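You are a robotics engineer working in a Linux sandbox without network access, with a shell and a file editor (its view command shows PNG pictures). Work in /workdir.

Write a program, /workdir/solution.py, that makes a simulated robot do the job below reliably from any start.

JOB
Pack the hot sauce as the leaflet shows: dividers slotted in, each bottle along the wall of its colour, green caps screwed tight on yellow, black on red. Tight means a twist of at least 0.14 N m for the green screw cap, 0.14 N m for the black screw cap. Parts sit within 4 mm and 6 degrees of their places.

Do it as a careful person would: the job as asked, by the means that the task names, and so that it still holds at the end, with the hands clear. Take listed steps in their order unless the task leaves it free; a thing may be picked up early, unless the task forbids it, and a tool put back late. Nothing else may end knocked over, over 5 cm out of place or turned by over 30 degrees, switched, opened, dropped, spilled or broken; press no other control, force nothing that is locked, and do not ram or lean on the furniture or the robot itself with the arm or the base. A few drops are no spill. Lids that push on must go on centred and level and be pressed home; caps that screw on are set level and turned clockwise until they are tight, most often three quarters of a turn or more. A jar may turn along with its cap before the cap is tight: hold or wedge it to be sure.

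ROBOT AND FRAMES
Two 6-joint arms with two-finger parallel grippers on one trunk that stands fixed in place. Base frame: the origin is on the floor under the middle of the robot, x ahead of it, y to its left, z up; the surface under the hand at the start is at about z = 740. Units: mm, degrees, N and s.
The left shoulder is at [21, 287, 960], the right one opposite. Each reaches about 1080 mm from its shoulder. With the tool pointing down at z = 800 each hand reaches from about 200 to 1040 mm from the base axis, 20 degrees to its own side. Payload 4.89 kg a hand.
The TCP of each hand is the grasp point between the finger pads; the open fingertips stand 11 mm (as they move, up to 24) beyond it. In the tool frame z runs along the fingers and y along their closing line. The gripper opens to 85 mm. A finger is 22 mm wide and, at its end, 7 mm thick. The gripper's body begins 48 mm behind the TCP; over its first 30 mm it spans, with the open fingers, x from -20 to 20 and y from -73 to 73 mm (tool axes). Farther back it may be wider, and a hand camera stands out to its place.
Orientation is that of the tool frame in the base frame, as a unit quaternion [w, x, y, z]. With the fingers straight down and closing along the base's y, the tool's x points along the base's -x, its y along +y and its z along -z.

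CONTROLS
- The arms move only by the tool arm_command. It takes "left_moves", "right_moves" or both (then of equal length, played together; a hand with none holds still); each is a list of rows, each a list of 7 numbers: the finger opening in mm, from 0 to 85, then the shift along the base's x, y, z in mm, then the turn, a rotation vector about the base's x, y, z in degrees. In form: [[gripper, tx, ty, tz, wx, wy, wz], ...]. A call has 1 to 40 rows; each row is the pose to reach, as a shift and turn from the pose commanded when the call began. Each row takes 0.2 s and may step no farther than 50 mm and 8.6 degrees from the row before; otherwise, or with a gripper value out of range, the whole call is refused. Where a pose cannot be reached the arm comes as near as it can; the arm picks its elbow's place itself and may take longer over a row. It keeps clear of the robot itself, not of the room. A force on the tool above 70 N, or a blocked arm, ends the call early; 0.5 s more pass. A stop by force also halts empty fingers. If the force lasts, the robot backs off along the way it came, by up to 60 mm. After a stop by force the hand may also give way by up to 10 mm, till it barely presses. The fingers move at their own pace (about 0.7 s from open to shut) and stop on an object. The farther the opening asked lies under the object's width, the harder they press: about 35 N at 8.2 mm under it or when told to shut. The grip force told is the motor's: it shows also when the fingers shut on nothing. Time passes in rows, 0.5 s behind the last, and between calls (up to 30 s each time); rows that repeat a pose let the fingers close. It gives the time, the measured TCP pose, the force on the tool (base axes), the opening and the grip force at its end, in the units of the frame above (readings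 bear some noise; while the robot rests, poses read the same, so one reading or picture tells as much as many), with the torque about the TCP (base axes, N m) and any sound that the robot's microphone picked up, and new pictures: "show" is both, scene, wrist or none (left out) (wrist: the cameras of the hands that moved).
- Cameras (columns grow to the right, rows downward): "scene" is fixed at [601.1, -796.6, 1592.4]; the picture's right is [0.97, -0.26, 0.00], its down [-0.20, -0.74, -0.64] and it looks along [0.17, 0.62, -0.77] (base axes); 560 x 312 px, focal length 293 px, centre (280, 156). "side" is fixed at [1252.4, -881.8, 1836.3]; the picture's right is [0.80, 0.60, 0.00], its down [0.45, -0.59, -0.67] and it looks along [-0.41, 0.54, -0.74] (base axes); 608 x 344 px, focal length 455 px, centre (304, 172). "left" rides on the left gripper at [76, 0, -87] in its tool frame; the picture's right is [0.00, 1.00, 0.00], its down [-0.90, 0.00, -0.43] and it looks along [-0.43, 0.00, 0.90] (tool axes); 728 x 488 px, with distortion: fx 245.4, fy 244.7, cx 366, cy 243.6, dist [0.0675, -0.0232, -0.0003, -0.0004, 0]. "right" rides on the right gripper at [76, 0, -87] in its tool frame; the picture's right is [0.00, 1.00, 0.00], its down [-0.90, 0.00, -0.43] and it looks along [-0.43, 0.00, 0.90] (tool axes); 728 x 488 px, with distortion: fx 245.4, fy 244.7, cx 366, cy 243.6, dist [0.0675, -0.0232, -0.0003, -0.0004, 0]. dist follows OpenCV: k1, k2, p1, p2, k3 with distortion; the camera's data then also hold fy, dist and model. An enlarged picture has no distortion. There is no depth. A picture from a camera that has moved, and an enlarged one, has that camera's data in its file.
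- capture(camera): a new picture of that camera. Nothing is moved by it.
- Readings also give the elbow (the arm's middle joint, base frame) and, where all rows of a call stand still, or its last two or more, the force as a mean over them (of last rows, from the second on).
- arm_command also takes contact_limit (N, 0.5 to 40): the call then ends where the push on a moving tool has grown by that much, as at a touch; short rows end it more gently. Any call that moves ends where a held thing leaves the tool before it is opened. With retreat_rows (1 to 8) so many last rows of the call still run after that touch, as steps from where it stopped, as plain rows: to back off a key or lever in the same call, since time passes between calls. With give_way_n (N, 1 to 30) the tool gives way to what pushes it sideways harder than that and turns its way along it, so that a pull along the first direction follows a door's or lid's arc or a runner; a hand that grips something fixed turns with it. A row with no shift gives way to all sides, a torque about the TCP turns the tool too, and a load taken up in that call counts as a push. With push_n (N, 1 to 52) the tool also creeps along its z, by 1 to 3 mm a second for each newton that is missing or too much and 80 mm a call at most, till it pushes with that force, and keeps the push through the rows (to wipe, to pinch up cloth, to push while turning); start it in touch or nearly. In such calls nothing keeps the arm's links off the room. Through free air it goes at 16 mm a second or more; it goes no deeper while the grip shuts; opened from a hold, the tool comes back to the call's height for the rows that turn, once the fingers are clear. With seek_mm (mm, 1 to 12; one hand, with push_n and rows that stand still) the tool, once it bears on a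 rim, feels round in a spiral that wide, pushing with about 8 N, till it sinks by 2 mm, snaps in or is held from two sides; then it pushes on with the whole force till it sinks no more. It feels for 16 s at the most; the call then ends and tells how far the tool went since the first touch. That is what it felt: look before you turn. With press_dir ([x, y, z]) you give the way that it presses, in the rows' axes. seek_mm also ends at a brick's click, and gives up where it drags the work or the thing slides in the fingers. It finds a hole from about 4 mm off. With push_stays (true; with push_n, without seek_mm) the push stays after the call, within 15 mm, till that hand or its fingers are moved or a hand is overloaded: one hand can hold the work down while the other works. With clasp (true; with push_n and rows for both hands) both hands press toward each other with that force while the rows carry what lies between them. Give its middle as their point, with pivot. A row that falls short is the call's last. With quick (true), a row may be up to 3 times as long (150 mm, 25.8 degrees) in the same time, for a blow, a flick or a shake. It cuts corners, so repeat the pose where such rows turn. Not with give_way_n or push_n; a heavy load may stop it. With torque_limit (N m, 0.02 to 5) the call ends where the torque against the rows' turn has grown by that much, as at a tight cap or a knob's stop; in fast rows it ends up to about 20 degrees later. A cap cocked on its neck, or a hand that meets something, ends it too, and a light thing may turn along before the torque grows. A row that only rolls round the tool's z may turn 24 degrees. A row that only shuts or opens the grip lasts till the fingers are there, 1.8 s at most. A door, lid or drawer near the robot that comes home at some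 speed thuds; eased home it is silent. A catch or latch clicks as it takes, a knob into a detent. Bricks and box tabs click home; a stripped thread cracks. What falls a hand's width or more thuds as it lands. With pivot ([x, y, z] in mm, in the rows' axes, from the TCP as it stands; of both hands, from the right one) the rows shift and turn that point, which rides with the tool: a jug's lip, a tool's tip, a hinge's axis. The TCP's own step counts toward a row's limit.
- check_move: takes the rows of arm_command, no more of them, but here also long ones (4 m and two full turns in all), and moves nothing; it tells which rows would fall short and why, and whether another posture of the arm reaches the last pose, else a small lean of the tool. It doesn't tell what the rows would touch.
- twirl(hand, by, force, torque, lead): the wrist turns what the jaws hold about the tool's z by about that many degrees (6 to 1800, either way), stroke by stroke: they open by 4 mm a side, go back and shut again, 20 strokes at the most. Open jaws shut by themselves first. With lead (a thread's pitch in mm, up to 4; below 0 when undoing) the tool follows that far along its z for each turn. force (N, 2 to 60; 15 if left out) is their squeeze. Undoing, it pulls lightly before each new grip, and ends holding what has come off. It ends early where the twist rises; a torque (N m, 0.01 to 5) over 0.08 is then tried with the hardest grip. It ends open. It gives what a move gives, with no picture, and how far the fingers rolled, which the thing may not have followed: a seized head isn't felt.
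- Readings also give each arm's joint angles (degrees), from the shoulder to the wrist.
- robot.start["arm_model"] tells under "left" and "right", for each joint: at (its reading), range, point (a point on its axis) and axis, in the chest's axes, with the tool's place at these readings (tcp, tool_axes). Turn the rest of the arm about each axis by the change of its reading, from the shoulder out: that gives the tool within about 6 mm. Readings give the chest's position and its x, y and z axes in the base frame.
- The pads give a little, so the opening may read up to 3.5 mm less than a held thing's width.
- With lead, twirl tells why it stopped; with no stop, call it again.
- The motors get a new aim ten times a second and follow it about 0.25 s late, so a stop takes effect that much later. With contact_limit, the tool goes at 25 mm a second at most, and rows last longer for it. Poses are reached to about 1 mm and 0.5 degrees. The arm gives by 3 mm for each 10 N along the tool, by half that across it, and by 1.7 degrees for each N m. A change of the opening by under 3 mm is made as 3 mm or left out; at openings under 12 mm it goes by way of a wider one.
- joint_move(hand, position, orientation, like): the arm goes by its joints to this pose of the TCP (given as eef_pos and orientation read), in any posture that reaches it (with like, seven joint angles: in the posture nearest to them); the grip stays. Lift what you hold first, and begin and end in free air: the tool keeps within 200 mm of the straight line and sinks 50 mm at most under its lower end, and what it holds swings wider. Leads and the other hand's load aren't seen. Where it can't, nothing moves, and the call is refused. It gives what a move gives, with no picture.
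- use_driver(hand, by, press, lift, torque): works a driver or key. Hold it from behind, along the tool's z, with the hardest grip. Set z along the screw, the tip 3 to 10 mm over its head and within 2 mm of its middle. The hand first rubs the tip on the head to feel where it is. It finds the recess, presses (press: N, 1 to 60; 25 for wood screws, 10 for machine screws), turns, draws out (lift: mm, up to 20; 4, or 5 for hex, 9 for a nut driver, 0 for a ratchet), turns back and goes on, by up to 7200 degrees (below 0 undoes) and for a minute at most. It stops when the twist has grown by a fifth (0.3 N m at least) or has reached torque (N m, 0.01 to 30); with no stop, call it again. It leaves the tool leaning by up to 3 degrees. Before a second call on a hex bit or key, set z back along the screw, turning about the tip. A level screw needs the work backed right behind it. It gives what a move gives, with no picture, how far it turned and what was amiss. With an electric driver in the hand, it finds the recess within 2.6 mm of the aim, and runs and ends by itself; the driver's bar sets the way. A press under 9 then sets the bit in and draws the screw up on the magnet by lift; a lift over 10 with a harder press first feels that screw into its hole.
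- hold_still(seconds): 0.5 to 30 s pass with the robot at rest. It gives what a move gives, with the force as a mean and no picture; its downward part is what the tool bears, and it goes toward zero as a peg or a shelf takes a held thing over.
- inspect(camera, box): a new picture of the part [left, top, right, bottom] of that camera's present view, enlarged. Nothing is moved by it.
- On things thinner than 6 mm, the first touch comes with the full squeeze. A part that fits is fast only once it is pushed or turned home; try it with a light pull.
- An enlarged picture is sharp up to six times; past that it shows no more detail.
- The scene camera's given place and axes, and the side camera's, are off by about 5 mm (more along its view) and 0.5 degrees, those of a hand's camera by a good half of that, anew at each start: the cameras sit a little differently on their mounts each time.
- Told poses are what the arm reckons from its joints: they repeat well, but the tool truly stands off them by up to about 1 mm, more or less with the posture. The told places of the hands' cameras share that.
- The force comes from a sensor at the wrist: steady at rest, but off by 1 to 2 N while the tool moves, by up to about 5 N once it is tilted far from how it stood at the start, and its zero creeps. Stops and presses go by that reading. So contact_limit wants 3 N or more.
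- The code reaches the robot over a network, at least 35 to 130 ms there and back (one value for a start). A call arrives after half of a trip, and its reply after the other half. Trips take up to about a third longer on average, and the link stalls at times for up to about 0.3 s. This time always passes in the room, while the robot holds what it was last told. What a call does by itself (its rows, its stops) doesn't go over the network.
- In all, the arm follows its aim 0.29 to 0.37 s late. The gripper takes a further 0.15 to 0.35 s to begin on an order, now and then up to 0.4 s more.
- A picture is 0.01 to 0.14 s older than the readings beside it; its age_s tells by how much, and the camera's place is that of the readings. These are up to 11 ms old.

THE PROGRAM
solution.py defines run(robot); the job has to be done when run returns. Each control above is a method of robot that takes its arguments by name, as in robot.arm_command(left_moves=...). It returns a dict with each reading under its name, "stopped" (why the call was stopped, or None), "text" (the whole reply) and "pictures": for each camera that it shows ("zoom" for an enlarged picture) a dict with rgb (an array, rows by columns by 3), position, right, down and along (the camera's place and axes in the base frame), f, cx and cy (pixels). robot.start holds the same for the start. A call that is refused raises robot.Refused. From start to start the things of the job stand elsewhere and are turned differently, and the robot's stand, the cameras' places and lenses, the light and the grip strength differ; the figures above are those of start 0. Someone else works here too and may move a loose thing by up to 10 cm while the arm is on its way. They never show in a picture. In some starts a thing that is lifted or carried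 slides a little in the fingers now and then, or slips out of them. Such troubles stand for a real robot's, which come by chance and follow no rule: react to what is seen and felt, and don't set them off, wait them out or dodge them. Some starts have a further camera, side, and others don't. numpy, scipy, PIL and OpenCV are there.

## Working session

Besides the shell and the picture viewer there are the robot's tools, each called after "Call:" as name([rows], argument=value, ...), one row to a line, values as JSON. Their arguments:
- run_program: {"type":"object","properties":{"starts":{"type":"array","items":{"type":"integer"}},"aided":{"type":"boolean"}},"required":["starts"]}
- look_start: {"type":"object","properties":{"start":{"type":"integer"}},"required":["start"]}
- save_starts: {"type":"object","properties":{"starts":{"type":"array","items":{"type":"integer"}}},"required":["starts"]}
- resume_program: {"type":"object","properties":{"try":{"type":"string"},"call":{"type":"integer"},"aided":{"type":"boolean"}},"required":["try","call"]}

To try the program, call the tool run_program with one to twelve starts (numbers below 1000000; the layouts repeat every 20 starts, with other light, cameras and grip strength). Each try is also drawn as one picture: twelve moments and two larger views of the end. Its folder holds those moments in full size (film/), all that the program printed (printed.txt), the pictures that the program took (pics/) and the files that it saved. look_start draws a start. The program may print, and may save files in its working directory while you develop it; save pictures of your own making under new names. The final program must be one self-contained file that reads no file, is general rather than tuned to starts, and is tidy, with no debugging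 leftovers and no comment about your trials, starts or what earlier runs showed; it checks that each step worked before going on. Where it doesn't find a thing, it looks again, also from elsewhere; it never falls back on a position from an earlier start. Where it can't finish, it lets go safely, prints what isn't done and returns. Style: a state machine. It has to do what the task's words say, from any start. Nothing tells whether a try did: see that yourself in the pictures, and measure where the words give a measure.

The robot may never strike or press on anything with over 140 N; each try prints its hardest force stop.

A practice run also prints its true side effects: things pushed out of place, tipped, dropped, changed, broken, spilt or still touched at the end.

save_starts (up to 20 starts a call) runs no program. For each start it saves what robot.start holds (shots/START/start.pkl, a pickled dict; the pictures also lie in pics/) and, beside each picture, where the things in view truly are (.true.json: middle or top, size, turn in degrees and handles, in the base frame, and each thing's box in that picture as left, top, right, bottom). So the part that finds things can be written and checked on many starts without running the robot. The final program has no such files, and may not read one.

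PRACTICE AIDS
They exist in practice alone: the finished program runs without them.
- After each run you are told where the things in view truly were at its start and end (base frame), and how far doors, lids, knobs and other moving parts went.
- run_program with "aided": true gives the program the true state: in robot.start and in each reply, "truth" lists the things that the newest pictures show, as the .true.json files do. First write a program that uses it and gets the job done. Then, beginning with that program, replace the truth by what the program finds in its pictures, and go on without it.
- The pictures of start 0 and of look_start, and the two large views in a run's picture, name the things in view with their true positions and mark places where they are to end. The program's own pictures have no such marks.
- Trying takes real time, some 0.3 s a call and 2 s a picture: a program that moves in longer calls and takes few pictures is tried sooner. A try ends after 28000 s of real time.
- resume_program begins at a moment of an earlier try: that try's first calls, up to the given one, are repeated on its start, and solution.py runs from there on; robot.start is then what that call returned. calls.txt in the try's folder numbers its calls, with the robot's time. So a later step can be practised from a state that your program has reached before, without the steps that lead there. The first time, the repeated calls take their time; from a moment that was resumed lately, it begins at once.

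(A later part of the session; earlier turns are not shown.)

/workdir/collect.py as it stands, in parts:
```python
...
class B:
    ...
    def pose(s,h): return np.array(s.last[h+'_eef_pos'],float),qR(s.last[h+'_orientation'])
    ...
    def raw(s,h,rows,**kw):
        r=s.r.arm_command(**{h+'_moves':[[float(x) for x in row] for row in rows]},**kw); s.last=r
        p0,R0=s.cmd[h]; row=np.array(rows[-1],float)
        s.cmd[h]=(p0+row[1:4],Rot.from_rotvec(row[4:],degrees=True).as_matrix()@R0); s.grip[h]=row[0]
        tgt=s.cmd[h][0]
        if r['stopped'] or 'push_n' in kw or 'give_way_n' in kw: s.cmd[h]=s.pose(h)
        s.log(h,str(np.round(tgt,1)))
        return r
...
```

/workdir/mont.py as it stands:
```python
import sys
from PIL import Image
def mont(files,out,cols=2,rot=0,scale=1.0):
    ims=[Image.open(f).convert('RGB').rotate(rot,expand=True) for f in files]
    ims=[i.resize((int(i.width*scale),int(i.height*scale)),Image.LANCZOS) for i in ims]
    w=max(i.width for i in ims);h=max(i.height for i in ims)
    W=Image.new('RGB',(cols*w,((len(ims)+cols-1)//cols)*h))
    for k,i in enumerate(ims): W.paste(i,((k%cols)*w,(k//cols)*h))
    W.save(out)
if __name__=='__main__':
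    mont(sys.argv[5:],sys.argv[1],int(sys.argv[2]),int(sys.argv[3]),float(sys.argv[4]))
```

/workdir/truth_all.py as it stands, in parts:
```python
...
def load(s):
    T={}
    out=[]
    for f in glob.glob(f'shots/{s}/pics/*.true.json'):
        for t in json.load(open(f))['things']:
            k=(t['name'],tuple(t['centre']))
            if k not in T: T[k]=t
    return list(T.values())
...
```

View /workdir/v/a.png

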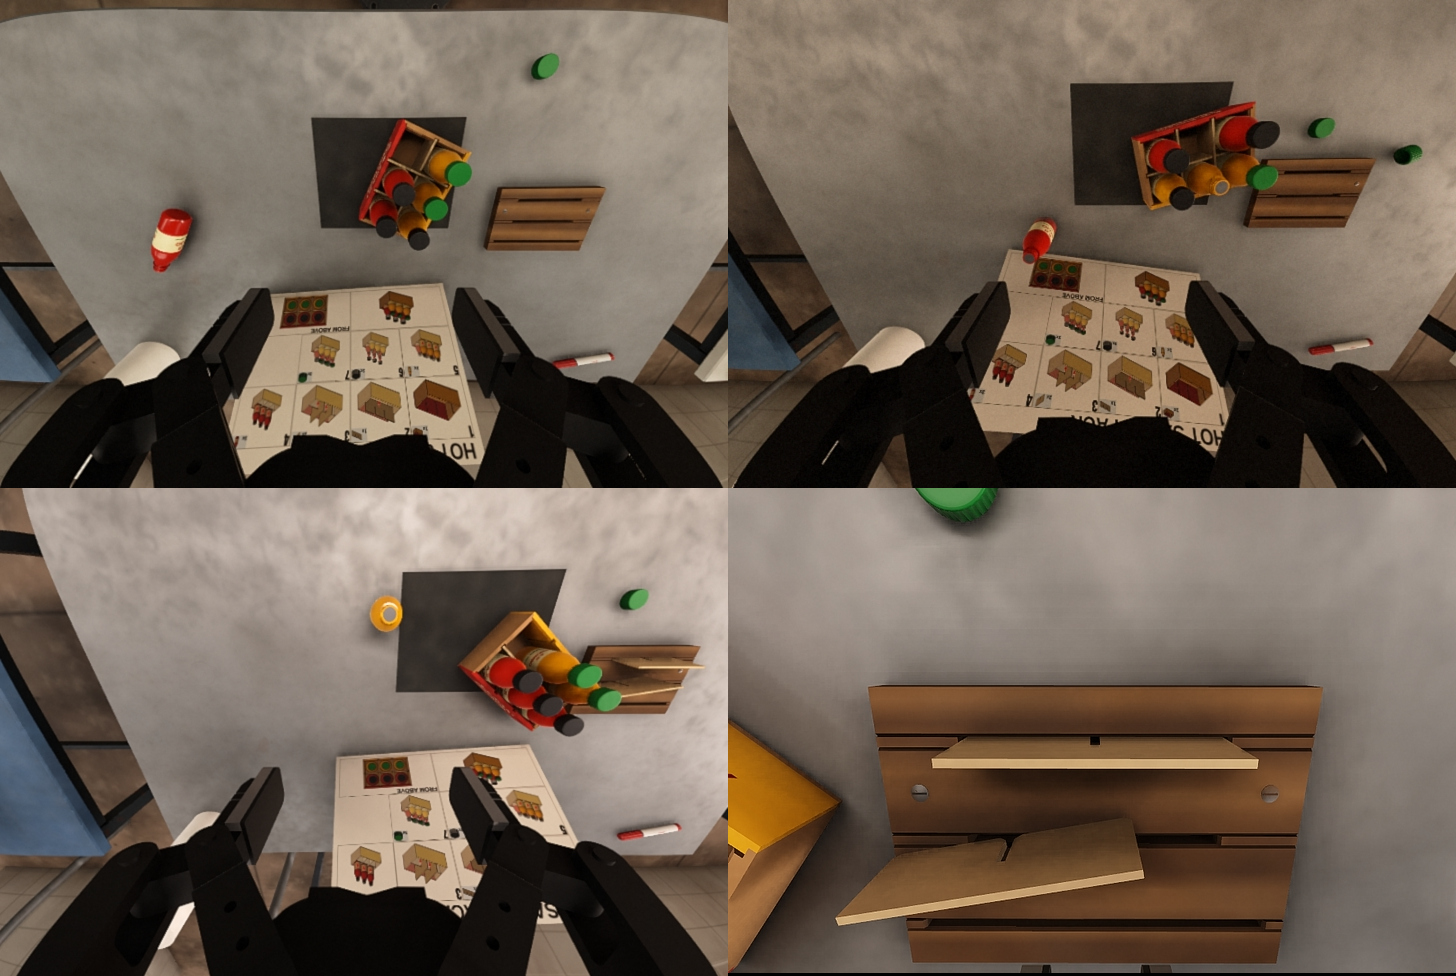

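```bash
cd /workdir && cat > ds.py <<'E'
import glob,pickle,cv2,numpy as np,os
np.set_printoptions(suppress=True,precision=2,linewidth=200)
def run_dir(s): return sorted(glob.glob(f'runs/01[23]_start{s}'))[-1]
def items(s,name=''):
    out=[]
    for f in sorted(glob.glob(f'{run_dir(s)}/d*_{name}*.pkl')):
        meta,last,truth,rep=pickle.load(open(f,'rb'))
        pic=dict(meta); pic['rgb']=cv2.imread(f[:-4]+'.jpg')[:,:,::-1].copy()
        out.append(dict(f=f,pic=pic,last=last,truth=truth,rep=rep,hand=f[:-4].split('_')[-1],name=os.path.basename(f).split('_')[1]))
    return out
E
python3 - <<'E'
from ds import *
d=pickle.load(open('shots/0/start.pkl','rb'))
print(d.keys()); print(d['arm_model']['left']); 
print([ (pickle.load(open(f'shots/{s}/start.pkl','rb'))['chest position']) for s in range(0,20,3)])
for it in items(0,'calib')[:1]+items(0,'survey')[:1]:
    print({k:v for k,v in it['pic'].items() if k!='rgb'}); print(it['rep'].keys(), it['last']['right_eef_pos'],it['last']['right_orientation'])
for s in range(0,20,2):
    d=pickle.load(open(f'shots/{s}/start.pkl','rb')); print(s,[(round(d['pictures'][h]['f'],1),d['pictures'][h]['cx'],d['pictures'][h]['cy'],d['pictures'][h]['dist'][:2],d['pictures'][h]['rgb'].shape) for h in('left',)])
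E
python3 mont.py v/a.png 3 0 0.7 runs/012_start0/d009*.jpg runs/012_start1/d010*.jpg runs/012_start3/d015*.jpg runs/013_start4/d017*.jpg runs/013_start4/d020*.jpg runs/013_start4/d021*.jpg runs/013_start7/d036*.jpg runs/013_start7/d053*.jpg runs/013_start7/d054*.jpg runs/013_start7/d067*.jpg runs/013_start7/d069*.jpg runs/013_start7/d070*.jpg
```

```text
dict_keys(['stopped', 'text', 'time_s', 'left_eef_pos', 'left_orientation', 'left_force', 'left_torque', 'left_opening', 'left_grasp_force', 'left_joint angles', 'left_elbow', 'right_eef_pos', 'right_orientation', 'right_force', 'right_torque', 'right_opening', 'right_grasp_force', 'right_joint angles', 'right_elbow', 'chest position', 'chest axes', 'pictures', 'arm_model'])
{'at': [16.21, 7.08, 0.0, 89.73, 96.83, 90.06, 16.24], 'range': [[-170.0, 170.0], [-95.0, 112.0], [0.0, 0.0], [2.0, 164.0], [-66.0, 273.0], [-170.0, 170.0], [-175.0, 175.0]], 'point': [[60.0, 420.0, 0.0], [21.5, 287.5, 0.0], [21.5, 287.5, 0.0], [108.4, 398.6, 421.8], [482.1, 290.0, 375.3], [446.7, 168.1, 375.3], [542.8, 140.2, 275.3]], 'axis': [[0.0, 0.0, -1.0], [0.2791, 0.9603, 0.0], [0.0, 0.0, 0.0], [0.2791, 0.9603, 0.0], [-0.2791, -0.9603, 0.0], [0.9603, -0.2791, 0.0004], [-0.0007, -0.0008, 1.0]], 'slides': [False, False, False, False, False, False, False], 'tcp': [542.9, 140.3, 133.3], 'tool_axes': [[-1.0, -0.0005, -0.0007], [-0.0005, 1.0, 0.0008], [0.0007, 0.0008, -1.0]]}
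[[-0.0, 0.1, 959.9], [0.1, -0.1, 960.1], [-0.0, 0.1, 959.8], [-0.1, -0.1, 959.9], [-0.1, -0.0, 959.9], [-0.1, 0.0, 960.2], [-0.0, 0.0, 959.9]]
{'position': array([ 744.3,  -42.2, 1046.1]), 'right': array([ 0.85, -0.53, -0.  ]), 'down': array([-0.48, -0.77,  0.43]), 'along': array([-0.23, -0.36, -0.9 ]), 'f': 464.0, 'cx': 341.0, 'cy': 442.7, 'age_s': 0.112}
dict_keys(['stopped', '1.89 times; it has an f, cx and cy of its own']) [704.2, -107.4, 959.4] [-0.001, 0.874, 0.486, 0.0]
{'position': array([ 443.3,  329.6, 1216. ]), 'right': array([-0.,  1.,  0.]), 'down': array([0.9 , 0.  , 0.43]), 'along': array([ 0.43,  0.  , -0.9 ]), 'f': 245.4, 'cx': 366.0, 'cy': 243.6, 'fy': 244.7, 'dist': array([ 0.07, -0.02, -0.  , -0.  ,  0.  ]), 'model': 'radial', 'age_s': 0.112}
dict_keys(['stopped', 'taken']) [520.0, -139.9, 1129.9] [0.0, 0.0, 1.0, 0.0]
0 [(245.4, 366.0, 243.6, array([ 0.07, -0.02]), (488, 728, 3))]
2 [(245.4, 366.0, 243.6, array([ 0.07, -0.02]), (488, 728, 3))]
4 [(245.4, 366.0, 243.6, array([ 0.07, -0.02]), (488, 728, 3))]
6 [(245.4, 366.0, 243.6, array([ 0.07, -0.02]), (488, 728, 3))]
8 [(245.4, 366.0, 243.6, array([ 0.07, -0.02]), (488, 728, 3))]
10 [(245.4, 366.0, 243.6, array([ 0.07, -0.02]), (488, 728, 3))]
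12 [(245.4, 366.0, 243.6, array([ 0.07, -0.02]), (488, 728, 3))]
14 [(245.4, 366.0, 243.6, array([ 0.07, -0.02]), (488, 728, 3))]
16 [(245.4, 366.0, 243.6, array([ 0.07, -0.02]), (488, 728, 3))]
18 [(245.4, 366.0, 243.6, array([ 0.07, -0.02]), (488, 728, 3))]
```

View /workdir/v/a.png

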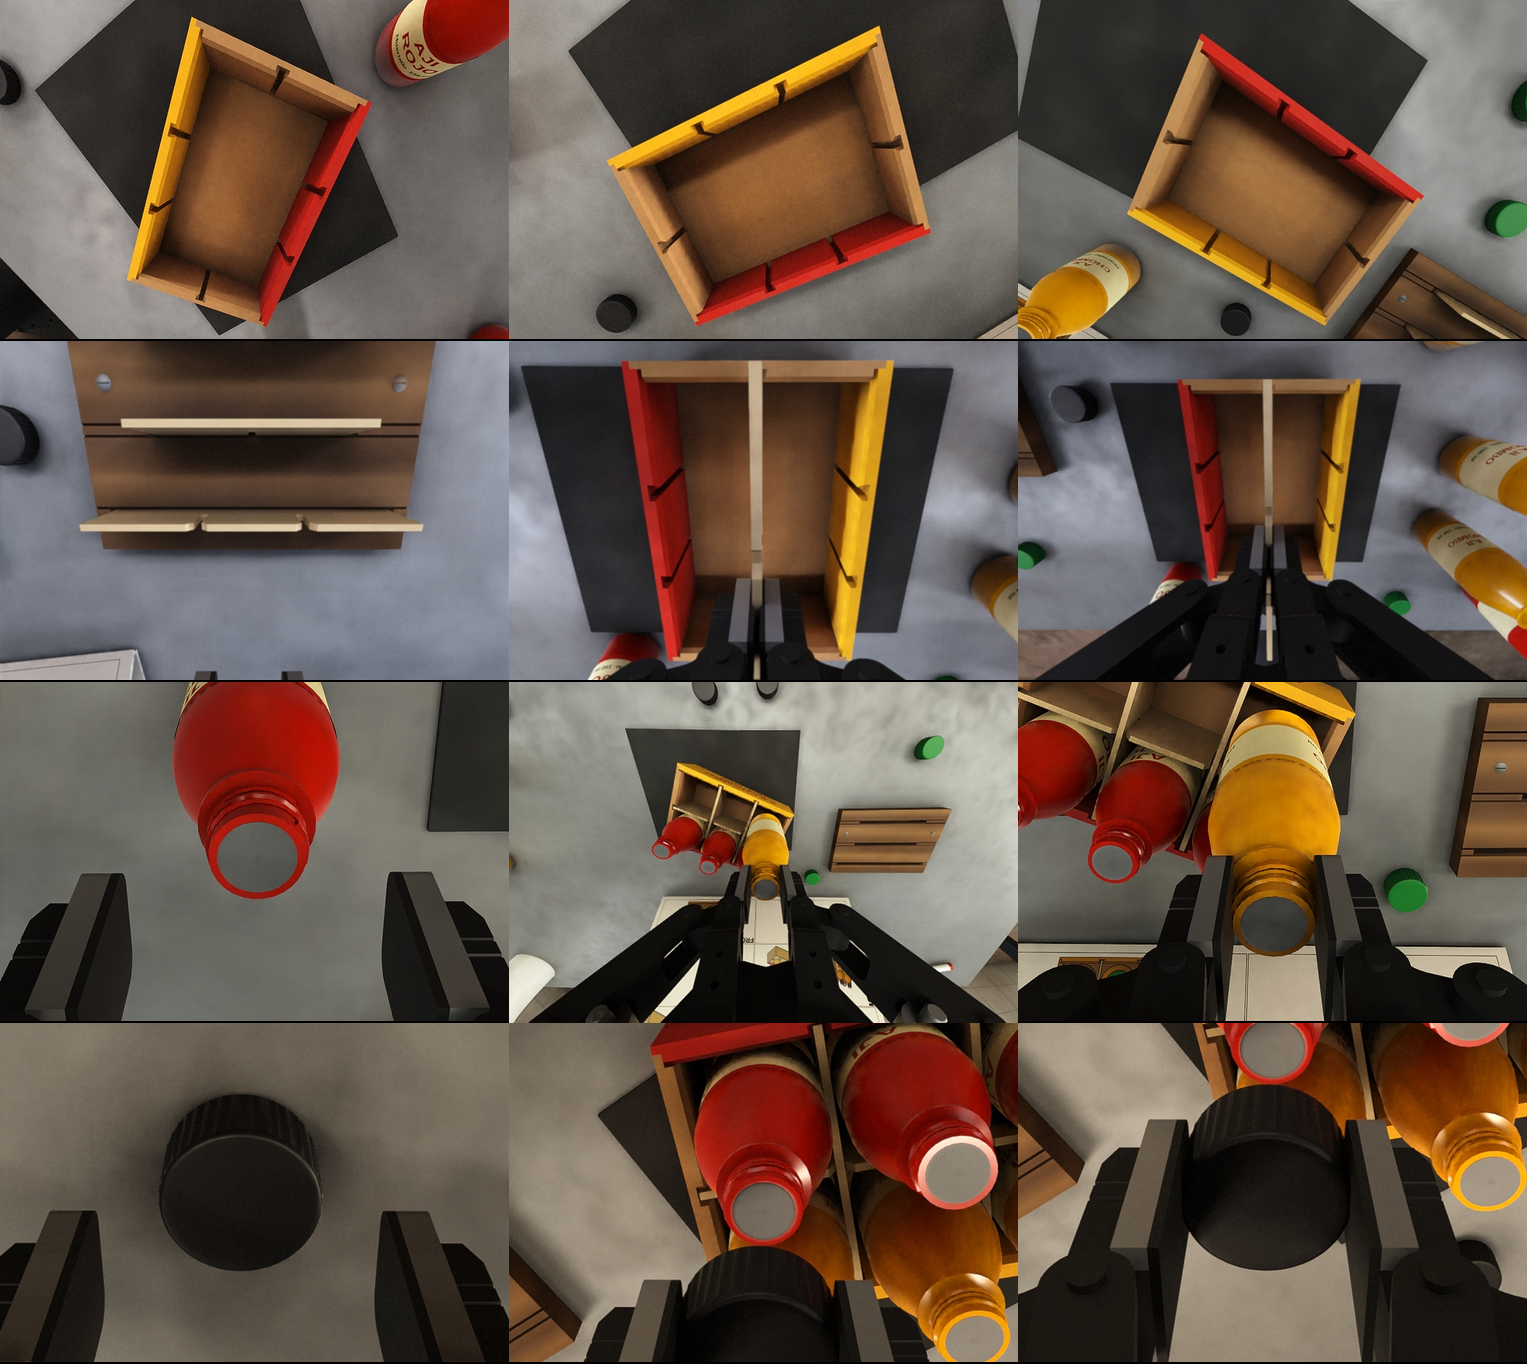

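```bash
cd /workdir && cat > t_col.py <<'E'
from ds import *
from scipy.spatial.transform import Rotation as Rot
def proj(pic,P):
    q=(np.asarray(P,float)-pic['position'])@np.stack([pic['right'],pic['down'],pic['along']],1)
    x=q[...,:2]/q[...,2:]; n=x.copy()
    if 'dist' in pic:
        r2=(x**2).sum(-1,keepdims=True); x=x*(1+pic['dist'][0]*r2+pic['dist'][1]*r2**2)
    return x*[pic['f'],pic.get('fy',pic['f'])]+[pic['cx'],pic['cy']],n
def samp(pic,P):
    uv,n=proj(pic,P); h,w=pic['rgb'].shape[:2]
    ok=(uv[:,0]>1)&(uv[:,0]<w-2)&(uv[:,1]>1)&(uv[:,1]<h-2)&(n[:,1]<0.06+0.55*np.maximum(0,abs(n[:,0])-.45))&(abs(n[:,0])<1.5)
    u=np.round(uv[ok]).astype(int); return pic['rgb'][u[:,1],u[:,0]].astype(float)
if __name__=='__main__':
  S={}
  for s in range(12):
    tints={}
    for it in items(s,'survey'):
        pic=it['pic']; G=np.array([[x,y,740] for x in range(500,900,8) for y in range(-500,450,8)])
        c=samp(pic,G); t=np.median(c,0); tints.setdefault(it['hand'],[]).append(t)
        def add(k,P):
            for c in samp(pic,np.array(P,float).reshape(-1,3)): S.setdefault(k,[]).append(c/t)
        add('table',G[::37])
        for T in it['truth']:
            c=np.array(T['centre']); R=Rot.from_euler('z',T['yaw'],degrees=True).as_matrix(); n=T['name']
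            if 'cap' in n: add(n,[*c[:2],757])
            if 'bottle' in n: add(n+' shoulder',[*c[:2],840])
            if 'divider' in n: add('divtop',[c+R@[a,0,32] for a in(-40,-10,10,40)]); add('divface',[c+R@[a,0,15] for a in(-40,-10,10,40)])
            if 'long' in n: add('rack',[[c[0]-98,c[1]+a,758] for a in(-70,70)])
            if 'carton' in n:
                add('c red',[c+R@[a,54,34] for a in(-60,0,60)]); add('c yel',[c+R@[a,-54,34] for a in(-60,0,60)]); add('c tan',[c+R@[b,a,34] for a in(-25,25) for b in(-79,79)]); add('c in',[c+[0,0,0]])
    print(s,{h:[tuple(np.round(t/t[1],2)[[0,2]].tolist())+(int(t[1]),) for t in v] for h,v in tints.items()})
  for k,v in S.items():
    v=np.array(v); p=lambda x:np.percentile(x,[10,50,90])
    print(f'{k:30s}',len(v),'val',p(v.max(1)),'g/r',p(v[:,1]/(v[:,0]+.01)),'b/r',p(v[:,2]/(v[:,0]+.01)))
E
python3 t_col.py | cut -c1-200
```

```text
0 {'left': [(1.05, 0.91, 117), (1.02, 0.93, 122), (1.07, 0.89, 121), (1.1, 0.81, 102)], 'right': [(1.05, 0.96, 127), (1.07, 0.93, 123), (1.11, 0.92, 125), (1.08, 0.93, 118)]}
1 {'left': [(1.14, 0.85, 98), (1.06, 0.92, 102), (1.1, 0.89, 104), (1.09, 0.87, 107)], 'right': [(1.07, 0.93, 102), (1.09, 0.92, 104), (1.1, 0.92, 104), (1.08, 0.92, 106)]}
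2 {'left': [(1.03, 0.99, 144), (1.01, 1.0, 159), (1.04, 0.98, 157), (1.04, 0.93, 134)], 'right': [(0.99, 1.03, 156), (0.97, 1.02, 166), (0.99, 1.04, 167), (0.97, 1.03, 155)]}
3 {'left': [(1.07, 0.9, 106), (1.0, 0.95, 115), (1.05, 0.93, 110), (1.12, 0.89, 104)], 'right': [(1.05, 0.93, 133), (1.09, 0.91, 127), (1.1, 0.9, 121), (1.09, 0.9, 127)]}
4 {'left': [(1.01, 1.05, 100), (0.98, 1.1, 123), (1.01, 1.05, 109), (1.06, 1.0, 98)], 'right': [(1.01, 1.05, 114), (1.03, 1.02, 116), (1.03, 1.05, 124), (1.01, 1.05, 119)]}
5 {'left': [(1.12, 0.87, 124), (1.12, 0.89, 120), (1.09, 0.9, 115), (1.1, 0.9, 119)], 'right': [(1.12, 0.87, 113), (1.16, 0.84, 102), (1.12, 0.86, 113), (1.11, 0.86, 107)]}
6 {'left': [(1.15, 0.82, 85), (1.12, 0.86, 88), (1.07, 0.91, 107), (1.05, 0.91, 108)], 'right': [(1.25, 0.77, 71), (1.25, 0.78, 79), (1.22, 0.82, 93), (1.19, 0.81, 96)]}
7 {'left': [(1.18, 0.83, 110), (1.11, 0.83, 121), (1.15, 0.84, 119), (1.15, 0.83, 118)], 'right': [(1.07, 0.89, 124), (1.07, 0.86, 127), (1.01, 0.92, 148), (1.03, 0.91, 144)]}
8 {'left': [(1.1, 0.88, 129), (1.08, 0.9, 132), (1.06, 0.91, 121), (1.07, 0.92, 119)], 'right': [(1.1, 0.92, 131), (1.11, 0.89, 132), (1.08, 0.92, 146), (1.07, 0.92, 135)]}
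9 {'left': [(1.13, 0.81, 91), (1.09, 0.83, 106), (1.08, 0.94, 117), (1.13, 0.94, 114)], 'right': [(1.24, 0.81, 91), (1.22, 0.84, 94), (1.12, 0.92, 106), (1.13, 0.93, 108)]}
10 {'left': [(1.12, 0.88, 97), (1.15, 0.83, 107), (1.08, 0.94, 109), (1.12, 0.93, 119)], 'right': [(1.19, 0.84, 106), (1.16, 0.88, 110), (1.11, 0.93, 122), (1.14, 0.93, 132)]}
11 {'left': [(1.09, 0.94, 95), (1.1, 0.94, 105), (1.15, 0.91, 95), (1.24, 0.77, 87)], 'right': [(1.09, 0.94, 127), (1.14, 0.89, 128), (1.26, 0.81, 90), (1.13, 0.9, 101)]}
table                          9212 val [0.47 1.07 1.51] g/r [0.68 1.02 1.07] b/r [0.38 1.04 1.15]
c red                          176 val [1.09 1.54 1.78] g/r [0.23 0.29 0.41] b/r [0.17 0.23 0.38]
c yel                          177 val [1.26 1.82 2.07] g/r [0.73 0.81 0.89] b/r [0.12 0.22 0.36]
c tan                          234 val [1.   1.41 1.68] g/r [0.7  0.79 0.85] b/r [0.42 0.54 0.66]
c in                           66 val [0.98 1.2  1.4 ] g/r [0.65 0.7  0.74] b/r [0.38 0.42 0.48]
yellow sauce bottle shoulder   134 val [1.2  1.61 2.15] g/r [0.66 0.73 0.91] b/r [0.   0.06 0.62]
red sauce bottle shoulder      132 val [1.05 1.35 1.74] g/r [0.12 0.16 0.45] b/r [0.03 0.09 0.44]
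green screw cap                162 val [0.94 1.13 1.45] g/r [1.57 2.63 3.84] b/r [1.17 1.32 1.59]
black screw cap                143 val [0.3  0.46 0.81] g/r [0.95 1.   1.05] b/r [0.97 1.05 1.19]
rack                           114 val [0.75 0.91 1.06] g/r [0.71 0.74 0.78] b/r [0.47 0.52 0.58]
divtop                         623 val [0.57 1.27 1.71] g/r [0.76 0.89 1.  ] b/r [0.48 0.72 0.97]
divface                        670 val [0.65 0.91 1.56] g/r [0.74 0.81 0.92] b/r [0.45 0.56 0.76]
```

```bash
mkdir -p /workdir/src && cd /workdir && cat > src/a_base.py <<'E'
"""Packs the hot sauce: dividers into the carton, bottles into the cells, caps screwed tight.

Lengths are in mm, angles in degrees, forces in N, all in the robot's base frame.
"""
import cv2
import numpy as np
from scipy import ndimage
from scipy.optimize import least_squares
from scipy.spatial.transform import Rotation

HANDS = ("left", "right")
UP = np.array([0.0, 0.0, 1.0])
DOWN = np.diag([-1.0, 1.0, -1.0])
TABLE = 740.0

CARTON = np.array([166.0, 115.0, 68.0])
CARTON_FLOOR = 4.0
CELL = 51.0
DIVIDER_LENGTH = {"long": 158.0, "short": 107.0}
DIVIDER_HEIGHT, DIVIDER_THICKNESS = 64.0, 3.0
BOTTLE_HEIGHT, BOTTLE_RADIUS, NECK_RADIUS, FOIL_RADIUS = 140.0, 22.5, 11.0, 9.0
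CAP_HEIGHT, CAP_RADIUS = 17.0, 15.0
CAP_FOR = {"red": "black", "yellow": "green"}


def turn(vector):
    """The rotation matrix of a rotation vector."""
    return Rotation.from_rotvec(vector, degrees=True).as_matrix()


def turn_vector(matrix):
    return Rotation.from_matrix(matrix).as_rotvec(degrees=True)


def yawed(angle):
    return turn(UP * angle)


def heading(vector):
    return np.degrees(np.arctan2(vector[1], vector[0]))


def wrap(angle, period=360.0):
    return (angle + period / 2) % period - period / 2


def unit(vector):
    return vector / max(np.linalg.norm(vector), 1e-9)


def angle_between(a, b):
    return np.degrees(np.arccos(np.clip(unit(a) @ unit(b), -1, 1)))


def at_height(point, z):
    return np.array([point[0], point[1], z], float)


def apart(a, b):
    """The distance of two points as seen from above."""
    return np.hypot(a[0] - b[0], a[1] - b[1])


def lattice(xs, ys, zs):
    return np.stack(np.meshgrid(xs, ys, zs, indexing="ij"), -1).reshape(-1, 3).astype(float)


def corners(size):
    return lattice(*[(-s / 2, s / 2) for s in size])


def rings(*radius_and_height, count=36):
    a = np.linspace(0, 2 * np.pi, count, endpoint=False)
    return np.vstack([np.c_[r * np.cos(a), r * np.sin(a), np.full(count, z)]
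                      for r, z in radius_and_height])


class Pose:
    """A place and axes (the columns of a matrix)."""

    def __init__(self, place, axes=np.eye(3)):
        self.place, self.axes = np.array(place, float), np.array(axes, float)

    def __call__(self, points):
        return np.asarray(points, float) @ self.axes.T + self.place

    def __mul__(self, other):
        return Pose(self(other.place), self.axes @ other.axes)

    def inverse(self):
        return Pose(-self.place @ self.axes, self.axes.T)

    def local(self, points):
        return (np.asarray(points, float) - self.place) @ self.axes

    def moved(self, shift, rotation=(0, 0, 0)):
        return Pose(self.place + shift, turn(rotation) @ self.axes)

    def at(self, z):
        return Pose(at_height(self.place, z), self.axes)

    @property
    def yaw(self):
        return heading(self.axes[:, 0])

    @property
    def tilt(self):
        return angle_between(self.axes[:, 2], UP)
E
cat > src/b_see.py <<'E'


# ---------------------------------------------------------------- pictures

WARM, COOL = np.array([1.0, 0.0, -1.0]), np.array([-1.0, 0.0, 1.0])
GREEN, DARK, PALE = np.array([-1.0, 1.0, 0.0]), np.full(3, -0.5), np.array([1.5, 0.0, -0.75])


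class Camera:
    """What is learnt about a hand's camera: its colour cast and how it sits on its mount."""

    def __init__(self):
        self.tint = np.ones(3)
        self.mount = np.zeros(6)


class View:
    """A picture of a hand's camera."""

    def __init__(self, picture, camera, opening):
        self.camera, self.opening = camera, opening
        self.raw = np.asarray(picture["rgb"])[..., :3]
        axes = np.stack([picture[k] for k in ("right", "down", "along")], 1)
        self.told = Pose(picture["position"], Rotation.from_matrix(axes).as_matrix())
        self.focal = np.array([picture["f"], picture.get("fy", picture["f"])], float)
        self.centre = np.array([picture["cx"], picture["cy"]], float)
        self.radial = np.array(picture.get("dist", (0, 0))[:2], float)
        self.size = np.array(self.raw.shape[1::-1])
        self._rgb = None

    @property
    def eye(self):
        return self.told * Pose(self.camera.mount[:3], turn(self.camera.mount[3:]))

    @property
    def rgb(self):
        """The picture without its colour cast, scaled so that the table is near 1."""
        if self._rgb is None:
            rgb = cv2.GaussianBlur(self.raw.astype(np.float32), (0, 0), 0.7)
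            self._rgb = rgb / np.float32(self.camera.tint)
        return self._rgb

    def rays(self, points):
        local = self.eye.local(points)
        return local[..., :2] / np.maximum(local[..., 2:], 1.0)

    def to_pixels(self, rays):
        square = np.minimum((rays ** 2).sum(-1, keepdims=True), 2.9)
        bend = 1 + square * (self.radial[0] + square * self.radial[1])
        return rays * bend * self.focal + self.centre

    def pixels(self, points):
        return self.to_pixels(self.rays(points))

    def shows(self, rays):
        """Which rays lie in the picture and pass the gripper."""
        pixels, across, down = self.to_pixels(rays), np.abs(rays[..., 0]), rays[..., 1]
        inside = ((pixels > 1) & (pixels < self.size - 2)).all(-1) & ((rays ** 2).sum(-1) < 2.9)
        before_fingers = down < 0.04 + 0.55 * np.maximum(0, across - 0.45)
        between_fingers = (across < (self.opening / 2 - 4) / 128) & (down < 0.55)
        return inside & (before_fingers | between_fingers)

    def sample(self, image, pixels):
        pixels = np.float32(pixels)
        return cv2.remap(image, pixels[..., 0], pixels[..., 1], cv2.INTER_LINEAR,
                         borderMode=cv2.BORDER_REPLICATE)

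    def colours(self, points):
        """The colours at points of the room, and which of the points are in sight."""
        rays = self.rays(points)
        shape = rays.shape[:-1]
        pixels = self.to_pixels(rays).reshape(shape[0], -1, 2)
        return self.sample(self.rgb, pixels).reshape(*shape, 3), self.shows(rays)

    def covered(self, rays, solids):
        """Which rays meet one of the convex solids."""
        hit = np.zeros(len(rays), bool)
        for solid in solids:
            hull = cv2.convexHull(np.float32(self.rays(solid)))[:, 0]
            side = np.roll(hull, -1, 0) - hull
            offset = rays[:, None] - hull
            hit |= (side[:, 0] * offset[..., 1] >= side[:, 1] * offset[..., 0]).all(1)
        return hit


def has_colour(rgb, colour):
    r, g, b = rgb[..., 0], rgb[..., 1], rgb[..., 2]
    if colour == "red":
        return (r > 0.3) & (g < 0.5 * r) & (b < 0.5 * r)
    if colour == "yellow":
        return (r > 0.4) & (g > 0.55 * r) & (g < 0.95 * r) & (b < 0.33 * r)
    if colour == "green":
        return (g > 0.2) & (g > 1.35 * r) & (g > 1.2 * b)
    if colour == "tan":
        return (r > 0.4) & (g > 0.6 * r) & (g < 0.95 * r) & (b > 0.33 * r) & (b < 0.8 * r)
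    spread = rgb.max(-1) - rgb.min(-1)
    return spread < 0.25 * rgb.max(-1) + 0.03


class Outline:
    """Where a view shows the edge of a convex shape, searched near where it is expected."""

    def __init__(self, view, shape, pose, cue, reach, hiders):
        points = pose(shape)
        rays = view.rays(points)
        order = cv2.convexHull(np.float32(rays), returnPoints=False)[:, 0]
        spacing = max(np.ptp(shape, axis=0).max() / 40, 1.5)
        own, along = [], []
        for a, b in zip(shape[order], shape[np.roll(order, -1)]):
            length = np.linalg.norm(b - a)
            count = max(round(length / spacing), 3 if length > 2.9 else 1)
            own += [a + (b - a) * (k + 1) / (count + 1) for k in range(count)]
            along += [unit(b - a)] * count
        own, along = np.array(own), np.array(along)
        rays = view.rays(pose(own))
        keep = view.shows(rays) & ~view.covered(rays, hiders)
        self.view, self.own, self.share = view, own[keep], keep.mean()
        if not keep.any():
            return
        pixels = view.pixels(pose(self.own))
        tangent = view.pixels(pose(self.own + 0.5 * along[keep])) - pixels
        tangent /= np.linalg.norm(tangent, axis=1, keepdims=True) + 1e-9
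        self.normal = np.c_[tangent[:, 1], -tangent[:, 0]]
        self.scale = view.eye.local(pose(self.own))[:, 2] / view.focal[0]
        half = int(np.clip(reach / np.median(self.scale), 2, 60)) + 2
        steps = np.arange(-half, half + 1)
        line = pixels[:, None] + steps[:, None] * self.normal[:, None]
        level = sum(view.sample(view.rgb, line + k * tangent[:, None]) for k in (-1, 0, 1)) @ cue / 3
        fall = level[:, :-2] - level[:, 2:]
        steep = ndimage.gaussian_filter1d(np.tanh(2 * level) if cue is WARM else level, 1.2, 1, 1)
        nearness = 1 - 0.4 * (steps[1:-1] / half) ** 2
        best = np.clip((-steep[:, 1:-1] * nearness).argmax(1), 1, fall.shape[1] - 2)
        window = np.clip(best[:, None] + np.arange(-2, 3), 0, fall.shape[1] - 1)
        weight = np.maximum(np.take_along_axis(fall, window, 1), 0) ** 2 + 1e-9
        offset = (steps[1:-1][window] * weight).sum(1) / weight.sum(1)
        self.found = pixels + offset[:, None] * self.normal
        self.clear = np.sqrt(weight.max(1)) > 0.04

    def misses(self, pose):
        """How far each edge point lies from the shape's outline at this pose."""
        gap = self.view.pixels(pose(self.own)) - self.found
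        return (gap * self.normal).sum(1) * self.scale * self.clear


def fit(views, shape, pose, cue, freedom, reaches, hiders=(), cameras=()):
    """Moves a convex shape until its outline lies on the edges in the views.

    freedom is how far the pose may be off in its three shifts and turns; the mounts of the
    given cameras are fitted along with it. Gives the pose and the share of outline that agrees.
    """
    spread = np.concatenate([freedom] + [[3, 3, 3, 0.4, 0.4, 0.4]] * len(cameras))
    free = np.flatnonzero(spread)
    change = np.concatenate([np.zeros(6)] + [camera.mount for camera in cameras])

    def apply(values):
        change[free] = values * spread[free]
        for k, camera in enumerate(cameras, 1):
            camera.mount = change[6 * k:6 * k + 6].copy()
        return pose.moved(change[:3], change[3:6])

    def misses(values):
        trial = apply(values)
        edge = np.concatenate([outline.misses(trial) for outline in outlines])
        return np.concatenate([edge, 0.3 * values])

    values = change[free] / spread[free]
    for reach in reaches:
        outlines = [Outline(view, shape, apply(values), cue, reach, hiders) for view in views]
        outlines = [outline for outline in outlines if len(outline.own) >= 6]
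        if not outlines:
            return pose, 0.0
        values = least_squares(misses, values, loss="cauchy", f_scale=max(reach / 6, 0.3),
                               diff_step=1e-3, max_nfev=12).x
    result = apply(values)
    agree = np.concatenate([o.clear & (np.abs(o.misses(result)) < 0.4 + o.scale) for o in outlines])
    return result, agree.mean()
E
cat > tv.py <<'E'
import sys,time
from ds import *
def src(*names): return ''.join(open(f'/workdir/src/{n}').read() for n in names)
exec(compile(src('a_base.py','b_see.py'),'vis','exec'))
def mkviews(its,cams): return [View(it['pic'],cams[it['hand']],it['last'][it['hand']+'_opening']) for it in its]
def tints(s):
    cams={h:Camera() for h in HANDS}
    G=lattice(np.arange(500,900,8),np.arange(-500,450,8),[740])
    V=mkviews(items(s,'survey'),cams); T={h:[] for h in HANDS}
    for v,it in zip(V,items(s,'survey')):
        c,ok=v.colours(G); T[it['hand']].append(c[ok])
    for h in HANDS: cams[h].tint=np.median(np.vstack(T[h]),0)
    return cams
def tpose(T): return Pose(T['centre'],yawed(T['yaw']))
def tnear(L,name,p=None):
    L=[t for t in L if name in t['name']]
    return min(L,key=lambda t:0 if p is None else np.linalg.norm(np.array(t['centre'][:len(p)])-p)) if L else None
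def toolpose(it):
    h=it['hand'];q=it['last'][h+'_orientation']; return Pose(it['last'][h+'_eef_pos'],Rotation.from_quat([*q[1:],q[0]]).as_matrix())
E
cat > t1.py <<'E'
from tv import *
out={}
for s in range(12):
    cams=tints(s); its=items(s,'calib'); C=tpose(tnear(its[0]['truth'],'carton')); t0=time.time()
    V=mkviews(its,cams)
    P,q0=fit(V,corners(CARTON),C.moved([2,-2,0],[0,0,1]),WARM,[10,10,2,1,1,5],[8,4])
    P,q=fit(V,corners(CARTON),P,WARM,[10,10,2,1,1,5],[6,3,1.5],cameras=list(cams.values()))
    res=[np.median(np.abs(Outline(v,corners(CARTON),P,WARM,1.5,[]).misses(P))) for v in V]
    print(s,P.place-C.place,round(wrap(P.yaw-C.yaw),1),round(P.tilt,1),round(q0,2),round(q,2),'L',cams['left'].mount,'R',cams['right'].mount,np.array(res).max().round(2),round(time.time()-t0,1))
    out[s]=(cams['left'].mount,cams['right'].mount,cams['left'].tint,cams['right'].tint)
pickle.dump(out,open('calib.pkl','wb'))
E
python3 t1.py
```

```text
0 [0.06 0.87 2.45] 0.3 0.3 0.39 1.0 L [-2.93 -0.29 -3.07 -0.01  0.27  0.19] R [ 2.14  0.53  0.76  0.08 -0.05  0.04] 0.18 0.3
1 [0.26 0.81 5.16] -14.1 0.2 0.36 0.91 L [ 2.78  3.63 -4.2  -0.1  -6.27 13.2 ] R [ 6.14 -0.05 -0.35  0.05 -6.33 13.68] 0.18 0.4
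2 [  0.48   0.15 122.24] -7.4 0.2 0.3 0.99 L [   4.49   53.61 -113.17   -0.27   -2.69    7.39] R [   2.47   52.51 -103.31   -0.08   -3.66    6.97] 0.2 0.4
3 [0.66 0.4  3.33] -17.8 0.3 0.42 1.0 L [ 8.03 -0.07 -3.97 -0.21 -7.8  16.34] R [10.74  0.77 -1.42 -0.22 -7.65 16.61] 0.32 0.3
4 [-0.26  0.29 -2.97] -0.2 0.0 0.22 0.9 L [ 2.48  1.01  4.21 -0.18 -0.27  0.39] R [ 1.3   0.1  10.74  0.12 -0.06  0.67] 0.43 0.4
5 [   0.37    0.16 -137.63] -0.2 0.2 0.4 0.94 L [ -3.58 -64.84 122.46  -0.62   0.52   0.03] R [  1.83 -61.96 129.54  -0.57   0.08  -0.16] 0.34 0.4
6 [ 0.08 -0.58  5.32] -12.8 0.1 0.47 1.0 L [ 7.21  1.08 -3.5  -0.44 -5.78 10.93] R [ 3.89  5.46 -0.98  0.37 -5.27 11.48] 0.26 0.4
7 [-0.31 -0.3  -1.24] -13.2 0.3 0.39 1.0 L [ 7.37  0.55 -3.65  0.01 -4.91 11.35] R [ 5.2   4.32  1.86  0.22 -5.51 11.81] 0.16 0.4
8 [0.46 0.48 0.43] 0.3 0.3 0.39 1.0 L [ 3.46 -0.26  3.46 -0.16 -0.27  0.06] R [-1.1   0.46 -0.2  -0.11  0.01  0.05] 0.16 0.3
9 [  -0.71   -1.31 -145.93] -41.0 0.2 0.35 0.93 L [ 13.5  -50.81 136.07   0.91 -17.26  37.54] R [ 18.79 -57.39 135.81  -0.59 -17.88  36.76] 1.07 0.4
10 [ -0.18  -1.07 274.96] 0.3 0.4 0.72 0.85 L [  -2.37  118.21 -252.59   -0.28    0.27    0.01] R [   0.42  119.05 -252.1    -0.21    0.01    0.01] 0.92 0.3
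11 [-1.45 -0.74  5.23] -2.2 0.2 0.54 0.88 L [ 3.9   0.79  1.54  0.1  -1.56  2.28] R [-3.57  0.7  -0.4   0.02 -0.58  2.28] 0.51 0.3
```

```bash
cd /workdir && python3 - <<'E'
s=open('src/b_see.py').read()
a=s.index("    def misses(values):\n        trial"); b=s.index("    result = apply(values)")
s=s[:a]+'''    def misses(values):
        trial = apply(values)
        return np.concatenate([outline.misses(trial) for outline in outlines])

    values, identity = change[free] / spread[free], np.eye(len(free))
    for reach in reaches:
        outlines = [Outline(view, shape, apply(values), cue, reach, hiders) for view in views]
        outlines = [outline for outline in outlines if len(outline.own) >= 6]
        if not outlines:
            return pose, 0.0
        noise = np.concatenate([0.3 + o.scale for o in outlines])
        base = misses(values)
        slopes = np.stack([misses(values + 0.01 * row) - base for row in identity], 1) / 0.01
        step = np.zeros(len(free))
        for tolerance in np.geomspace(reach, max(reach / 8, 0.4), 8):
            weight = 1 / (1 + ((base + slopes @ step) / tolerance) ** 2) ** 2 / noise ** 2 / 4
            weighted = slopes.T * weight
            step = -np.linalg.solve(weighted @ slopes + identity, weighted @ base + values)
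        values = values + step
'''+s[b:]
open('src/b_see.py','w').write(s)
s=open('src/a_base.py').read().replace("from scipy.optimize import least_squares\n",""); open('src/a_base.py','w').write(s)
E
cat > t1.py <<'E'
from tv import *
out={}
for s in range(12):
    cams=tints(s); its=items(s,'calib'); C=tpose(tnear(its[0]['truth'],'carton')); t0=time.time()
    V=mkviews(its+items(s,'survey'),cams)
    P,q=fit(V,corners(CARTON),C.moved([2,-2,0],[0,0,1]),WARM,[10,10,1,1,1,5],[10,6,3,1.5],cameras=list(cams.values()))
    res=[np.median(np.abs(Outline(v,corners(CARTON),P,WARM,1.5,[]).misses(P))) for v in V[:8]]
    print(s,P.place-C.place,round(wrap(P.yaw-C.yaw),1),round(P.tilt,1),round(q,2),'L',cams['left'].mount,'R',cams['right'].mount,np.array(res).max().round(2),round(time.time()-t0,1))
    out[s]=(cams['left'].mount,cams['right'].mount,cams['left'].tint,cams['right'].tint)
pickle.dump(out,open('calib.pkl','wb'))
E
python3 t1.py
```

```text
0 [0.02 0.94 0.17] 0.2 0.1 0.99 L [-1.27 -1.56 -1.09 -0.08 -0.07  0.13] R [ 1.14 -0.52  2.72  0.05  0.09  0.28] 0.4 0.2
1 [-0.04  0.59  0.64] 0.5 0.2 0.99 L [-3.34  2.17  0.25 -0.03 -0.1  -0.01] R [-1.35 -2.75  3.06 -0.   -0.04  0.49] 0.43 0.2
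2 [ 0.56 -0.09  0.45] 0.4 0.0 1.0 L [ 0.84  0.78 -3.23 -0.25  0.63  0.26] R [-3.56 -0.23  6.07 -0.21  0.25  0.15] 0.48 0.2
3 [ 0.67  0.44 -0.1 ] 0.5 0.1 1.0 L [-2.07 -2.63 -1.45 -0.26  0.17 -0.23] R [ 1.65 -1.38  1.17  0.05  0.19  0.06] 0.25 0.2
4 [-0.32  0.32  0.84] 0.4 0.1 0.91 L [ 2.32  3.04  1.03 -0.07 -0.08 -0.07] R [ 2.25  1.37  7.15  0.04 -0.05  0.04] 0.43 0.2
5 [ 0.85 -0.05  0.59] -0.4 0.1 0.91 L [-0.97 -3.29 -0.75 -0.12  0.01 -0.15] R [ 1.05 -0.96  4.95 -0.13  0.19  0.09] 0.46 0.2
6 [ 0.22 -0.62  0.45] -0.1 0.1 0.98 L [-0.65 -0.03  0.98 -0.12 -0.05 -0.27] R [-1.94  1.85  2.69  0.11  0.25  0.12] 0.42 0.2
7 [-0.47 -0.28 -0.56] -0.5 0.2 0.98 L [ 1.16  0.08 -4.58  0.06  0.45 -0.12] R [-0.83  2.72  0.53 -0.09  0.06  0.39] 0.27 0.2
8 [0.45 0.49 0.36] 0.5 0.2 0.99 L [ 2.67 -0.21  3.53 -0.15 -0.05 -0.09] R [-0.76  0.24 -0.2  -0.16  0.01 -0.18] 0.16 0.2
9 [-0.01 -1.11 -0.08] 0.1 0.0 0.88 L [-0.73  2.95  0.99  0.03  0.1   0.24] R [-0.01  1.51  1.16 -0.23 -0.02 -0.1 ] 0.78 0.2
10 [-0.31 -0.93 -0.67] 0.2 0.1 0.89 L [-1.01  1.49 -3.25  0.08  0.04 -0.  ] R [-1.28  0.14 -3.45 -0.26  0.21  0.22] 1.11 0.2
11 [-1.39 -0.82  1.1 ] -0.0 0.3 0.84 L [ 0.18  0.75  6.02  0.22 -0.14  0.5 ] R [-4.34 -1.29  3.23 -0.07  0.31  0.27] 1.56 0.2
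```

```bash
cd /workdir && cat >> tv.py <<'E'
def draw(v,outl=None,pose=None,shape=None,img=None,col=(0,255,255)):
    if img is None: img=np.ascontiguousarray(v.raw[:,:,::-1]).copy()
    if outl is not None and len(outl.own):
        m=np.abs(outl.misses(pose))
        for p,e,c in zip(outl.found,m,outl.clear): cv2.circle(img,(int(p[0]*16),int(p[1]*16)),24,(255,0,0) if not c else (0,255,0) if e<0.6 else (255,0,255),-1,cv2.LINE_AA,4)
    if shape is not None:
        h=cv2.convexHull(np.float32(v.pixels(pose(shape))))
        cv2.polylines(img,[np.int32(h*16)],True,col,1,cv2.LINE_AA,4)
    return img
def sheet(ims,cols,f='v/a.png',sc=1):
    ims=[cv2.resize(i,None,fx=sc,fy=sc,interpolation=cv2.INTER_AREA) for i in ims]
    h=max(i.shape[0] for i in ims); w=max(i.shape[1] for i in ims); W=np.zeros((h*((len(ims)+cols-1)//cols),w*cols,3),np.uint8)
    for k,i in enumerate(ims): W[k//cols*h:k//cols*h+i.shape[0],k%cols*w:k%cols*w+i.shape[1]]=i if i.ndim==3 else i[...,None]
    cv2.imwrite(f,W)
def loadcal(s):
    c=pickle.load(open('/workdir/calib.pkl','rb'))[s]; cams={h:Camera() for h in HANDS}
    cams['left'].mount,cams['right'].mount,cams['left'].tint,cams['right'].tint=c; return cams
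E
cat > t2.py <<'E'
from tv import *
ims=[]
for s in (4,11,9):
    cams=loadcal(s); its=items(s,'calib')+items(s,'survey'); C=tpose(tnear(its[0]['truth'],'carton'))
    V=mkviews(its,cams); P,q=fit(V,corners(CARTON),C,WARM,[10,10,1,1,1,5],[3,1.5])
    for k,(v,it) in enumerate(zip(V,its)):
        Q,q=fit([v],corners(CARTON),P,WARM,[10,10,10,0,0,5],[6,3,1.5])
        print(s,it['hand'],it['name'],it['last'][it['hand']+'_eef_pos'],Q.place-P.place,round(wrap(Q.yaw-P.yaw),2),round(q,2))
        if s==11 and k<8: ims.append(draw(v,Outline(v,corners(CARTON),P,WARM,3,[]),P))
sheet(ims,4,sc=.55)
E
python3 t2.py
```

```text
4 right calib [683.1, -6.7, 960.2] [ 0.09  0.24 -0.11] 0.0 1.0
4 right calib [746.1, 17.3, 989.9] [-0.1   0.07  0.04] 0.03 1.0
4 right calib [713.3, 83.4, 960.2] [-0.31  0.11 -0.29] 0.03 1.0
4 right calib [655.3, 48.3, 989.7] [-0.22  0.23  0.01] 0.02 1.0
4 left calib [656.8, 21.3, 959.9] [ 0.47 -0.08 -1.21] -0.09 1.0
4 left calib [717.4, -8.2, 990.0] [ 0.65 -0.53 -1.28] -0.04 1.0
4 left calib [744.2, 60.4, 960.1] [ 0.92 -0.19 -1.17] -0.05 1.0
4 left calib [678.5, 79.0, 990.2] [ 1.02 -0.16 -1.37] -0.03 1.0
4 left survey [520.2, 330.6, 1130.0] [-1.98  0.85  1.01] -0.16 0.93
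4 right survey [519.7, -139.9, 1130.2] [-1.43 -0.84  2.34] -0.09 1.0
4 left survey [520.1, 99.9, 1129.5] [-1.31 -1.85  0.22] 0.81 0.92
4 right survey [520.2, -379.8, 1129.9] [ 0.29  1.29 -0.66] 0.12 1.0
4 left survey [780.2, 100.3, 1129.4] [-0.76  0.03  4.41] -0.04 1.0
4 right survey [780.0, -380.2, 1129.9] [ 0.64  2.27 -2.16] 0.23 1.0
4 left survey [780.1, 330.3, 1129.7] [-0.08  1.05  1.15] -0.02 1.0
4 right survey [780.5, -139.9, 1130.0] [-0.12 -0.79  1.61] 0.09 1.0
11 right calib [773.4, -90.5, 960.0] [-0.03 -0.03  0.21] 0.02 1.0
11 right calib [839.3, -75.4, 989.5] [ 0.01 -0.1   0.19] 0.04 1.0
11 right calib [817.2, -5.5, 960.5] [-0.12  0.   -0.11] 0.04 1.0
11 right calib [754.5, -31.9, 990.1] [-0.27  0.03  0.08] 0.02 1.0
11 left calib [753.7, -62.8, 960.2] [ 0.51 -0.16 -0.26] -0.06 1.0
11 left calib [775.6, -70.2, 990.3] [ 1.83 -0.47 -0.46] -0.05 1.0
11 left calib [819.4, -15.9, 960.4] [ 1.99  1.36 -0.38] -0.06 1.0
11 left calib [778.2, -6.7, 989.9] [ 0.59  1.04 -0.14] -0.02 1.0
11 left survey [520.2, 330.0, 1130.0] [-1.46 -1.36 -0.01] -0.04 1.0
11 right survey [520.1, -139.6, 1129.6] [-1.78 -1.72  0.28] 0.07 1.0
11 left survey [519.7, 99.2, 1129.6] [ 1.1  -0.37 -0.74] -0.25 1.0
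11 right survey [520.2, -380.0, 1129.9] [ 0.27 -1.54 -1.14] -0.04 1.0
11 left survey [779.9, 100.0, 1129.1] [0.59 1.15 1.77] 0.0 1.0
11 right survey [780.1, -379.7, 1129.6] [ 0.26 -1.43  0.84] -0.39 1.0
11 left survey [779.9, 330.5, 1130.0] [-0.73 -0.16 -0.19] -0.07 1.0
11 right survey [780.2, -139.8, 1129.8] [-1.13 -0.46  1.28] 0.05 1.0
9 right calib [564.0, -80.1, 959.7] [-0.52  0.37  0.77] -0.14 1.0
9 right calib [627.3, -57.6, 989.9] [-1.01  0.73  0.97] -0.12 1.0
9 right calib [596.6, 8.9, 959.6] [-1.25  0.23  0.64] -0.16 1.0
9 right calib [537.2, -24.3, 989.8] [-0.86  0.21  0.85] -0.14 1.0
9 left calib [536.6, -45.2, 960.1] [ 0.04  0.01 -0.03] -0.01 1.0
9 left calib [591.3, -84.3, 990.1] [ 0.15 -0.23 -0.1 ] 0.03 1.0
9 left calib [629.3, -20.8, 960.3] [ 0.1  -0.17 -0.14] 0.0 1.0
9 left calib [568.0, 8.4, 989.9] [-0.01 -0.15 -0.3 ] -0.01 1.0
9 left survey [519.1, 329.7, 1129.6] [0.01 1.43 1.15] -0.28 1.0
9 right survey [519.7, -139.9, 1129.9] [-2.54 -1.64  5.3 ] -0.08 1.0
9 left survey [519.5, 100.0, 1130.1] [-0.61  0.63  2.35] -0.16 1.0
9 right survey [519.8, -379.8, 1130.0] [-0.74 -1.64  1.21] 0.38 0.96
9 left survey [780.1, 100.5, 1129.2] [ 0.19 -0.28  0.12] 0.35 1.0
9 right survey [779.7, -380.0, 1129.9] [0.36 1.02 0.92] 0.4 0.98
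9 left survey [779.7, 330.2, 1129.9] [-0.18 -0.28  0.3 ] 0.01 1.0
9 right survey [779.8, -140.0, 1129.9] [0.08 0.59 0.23] 0.36 0.9
```

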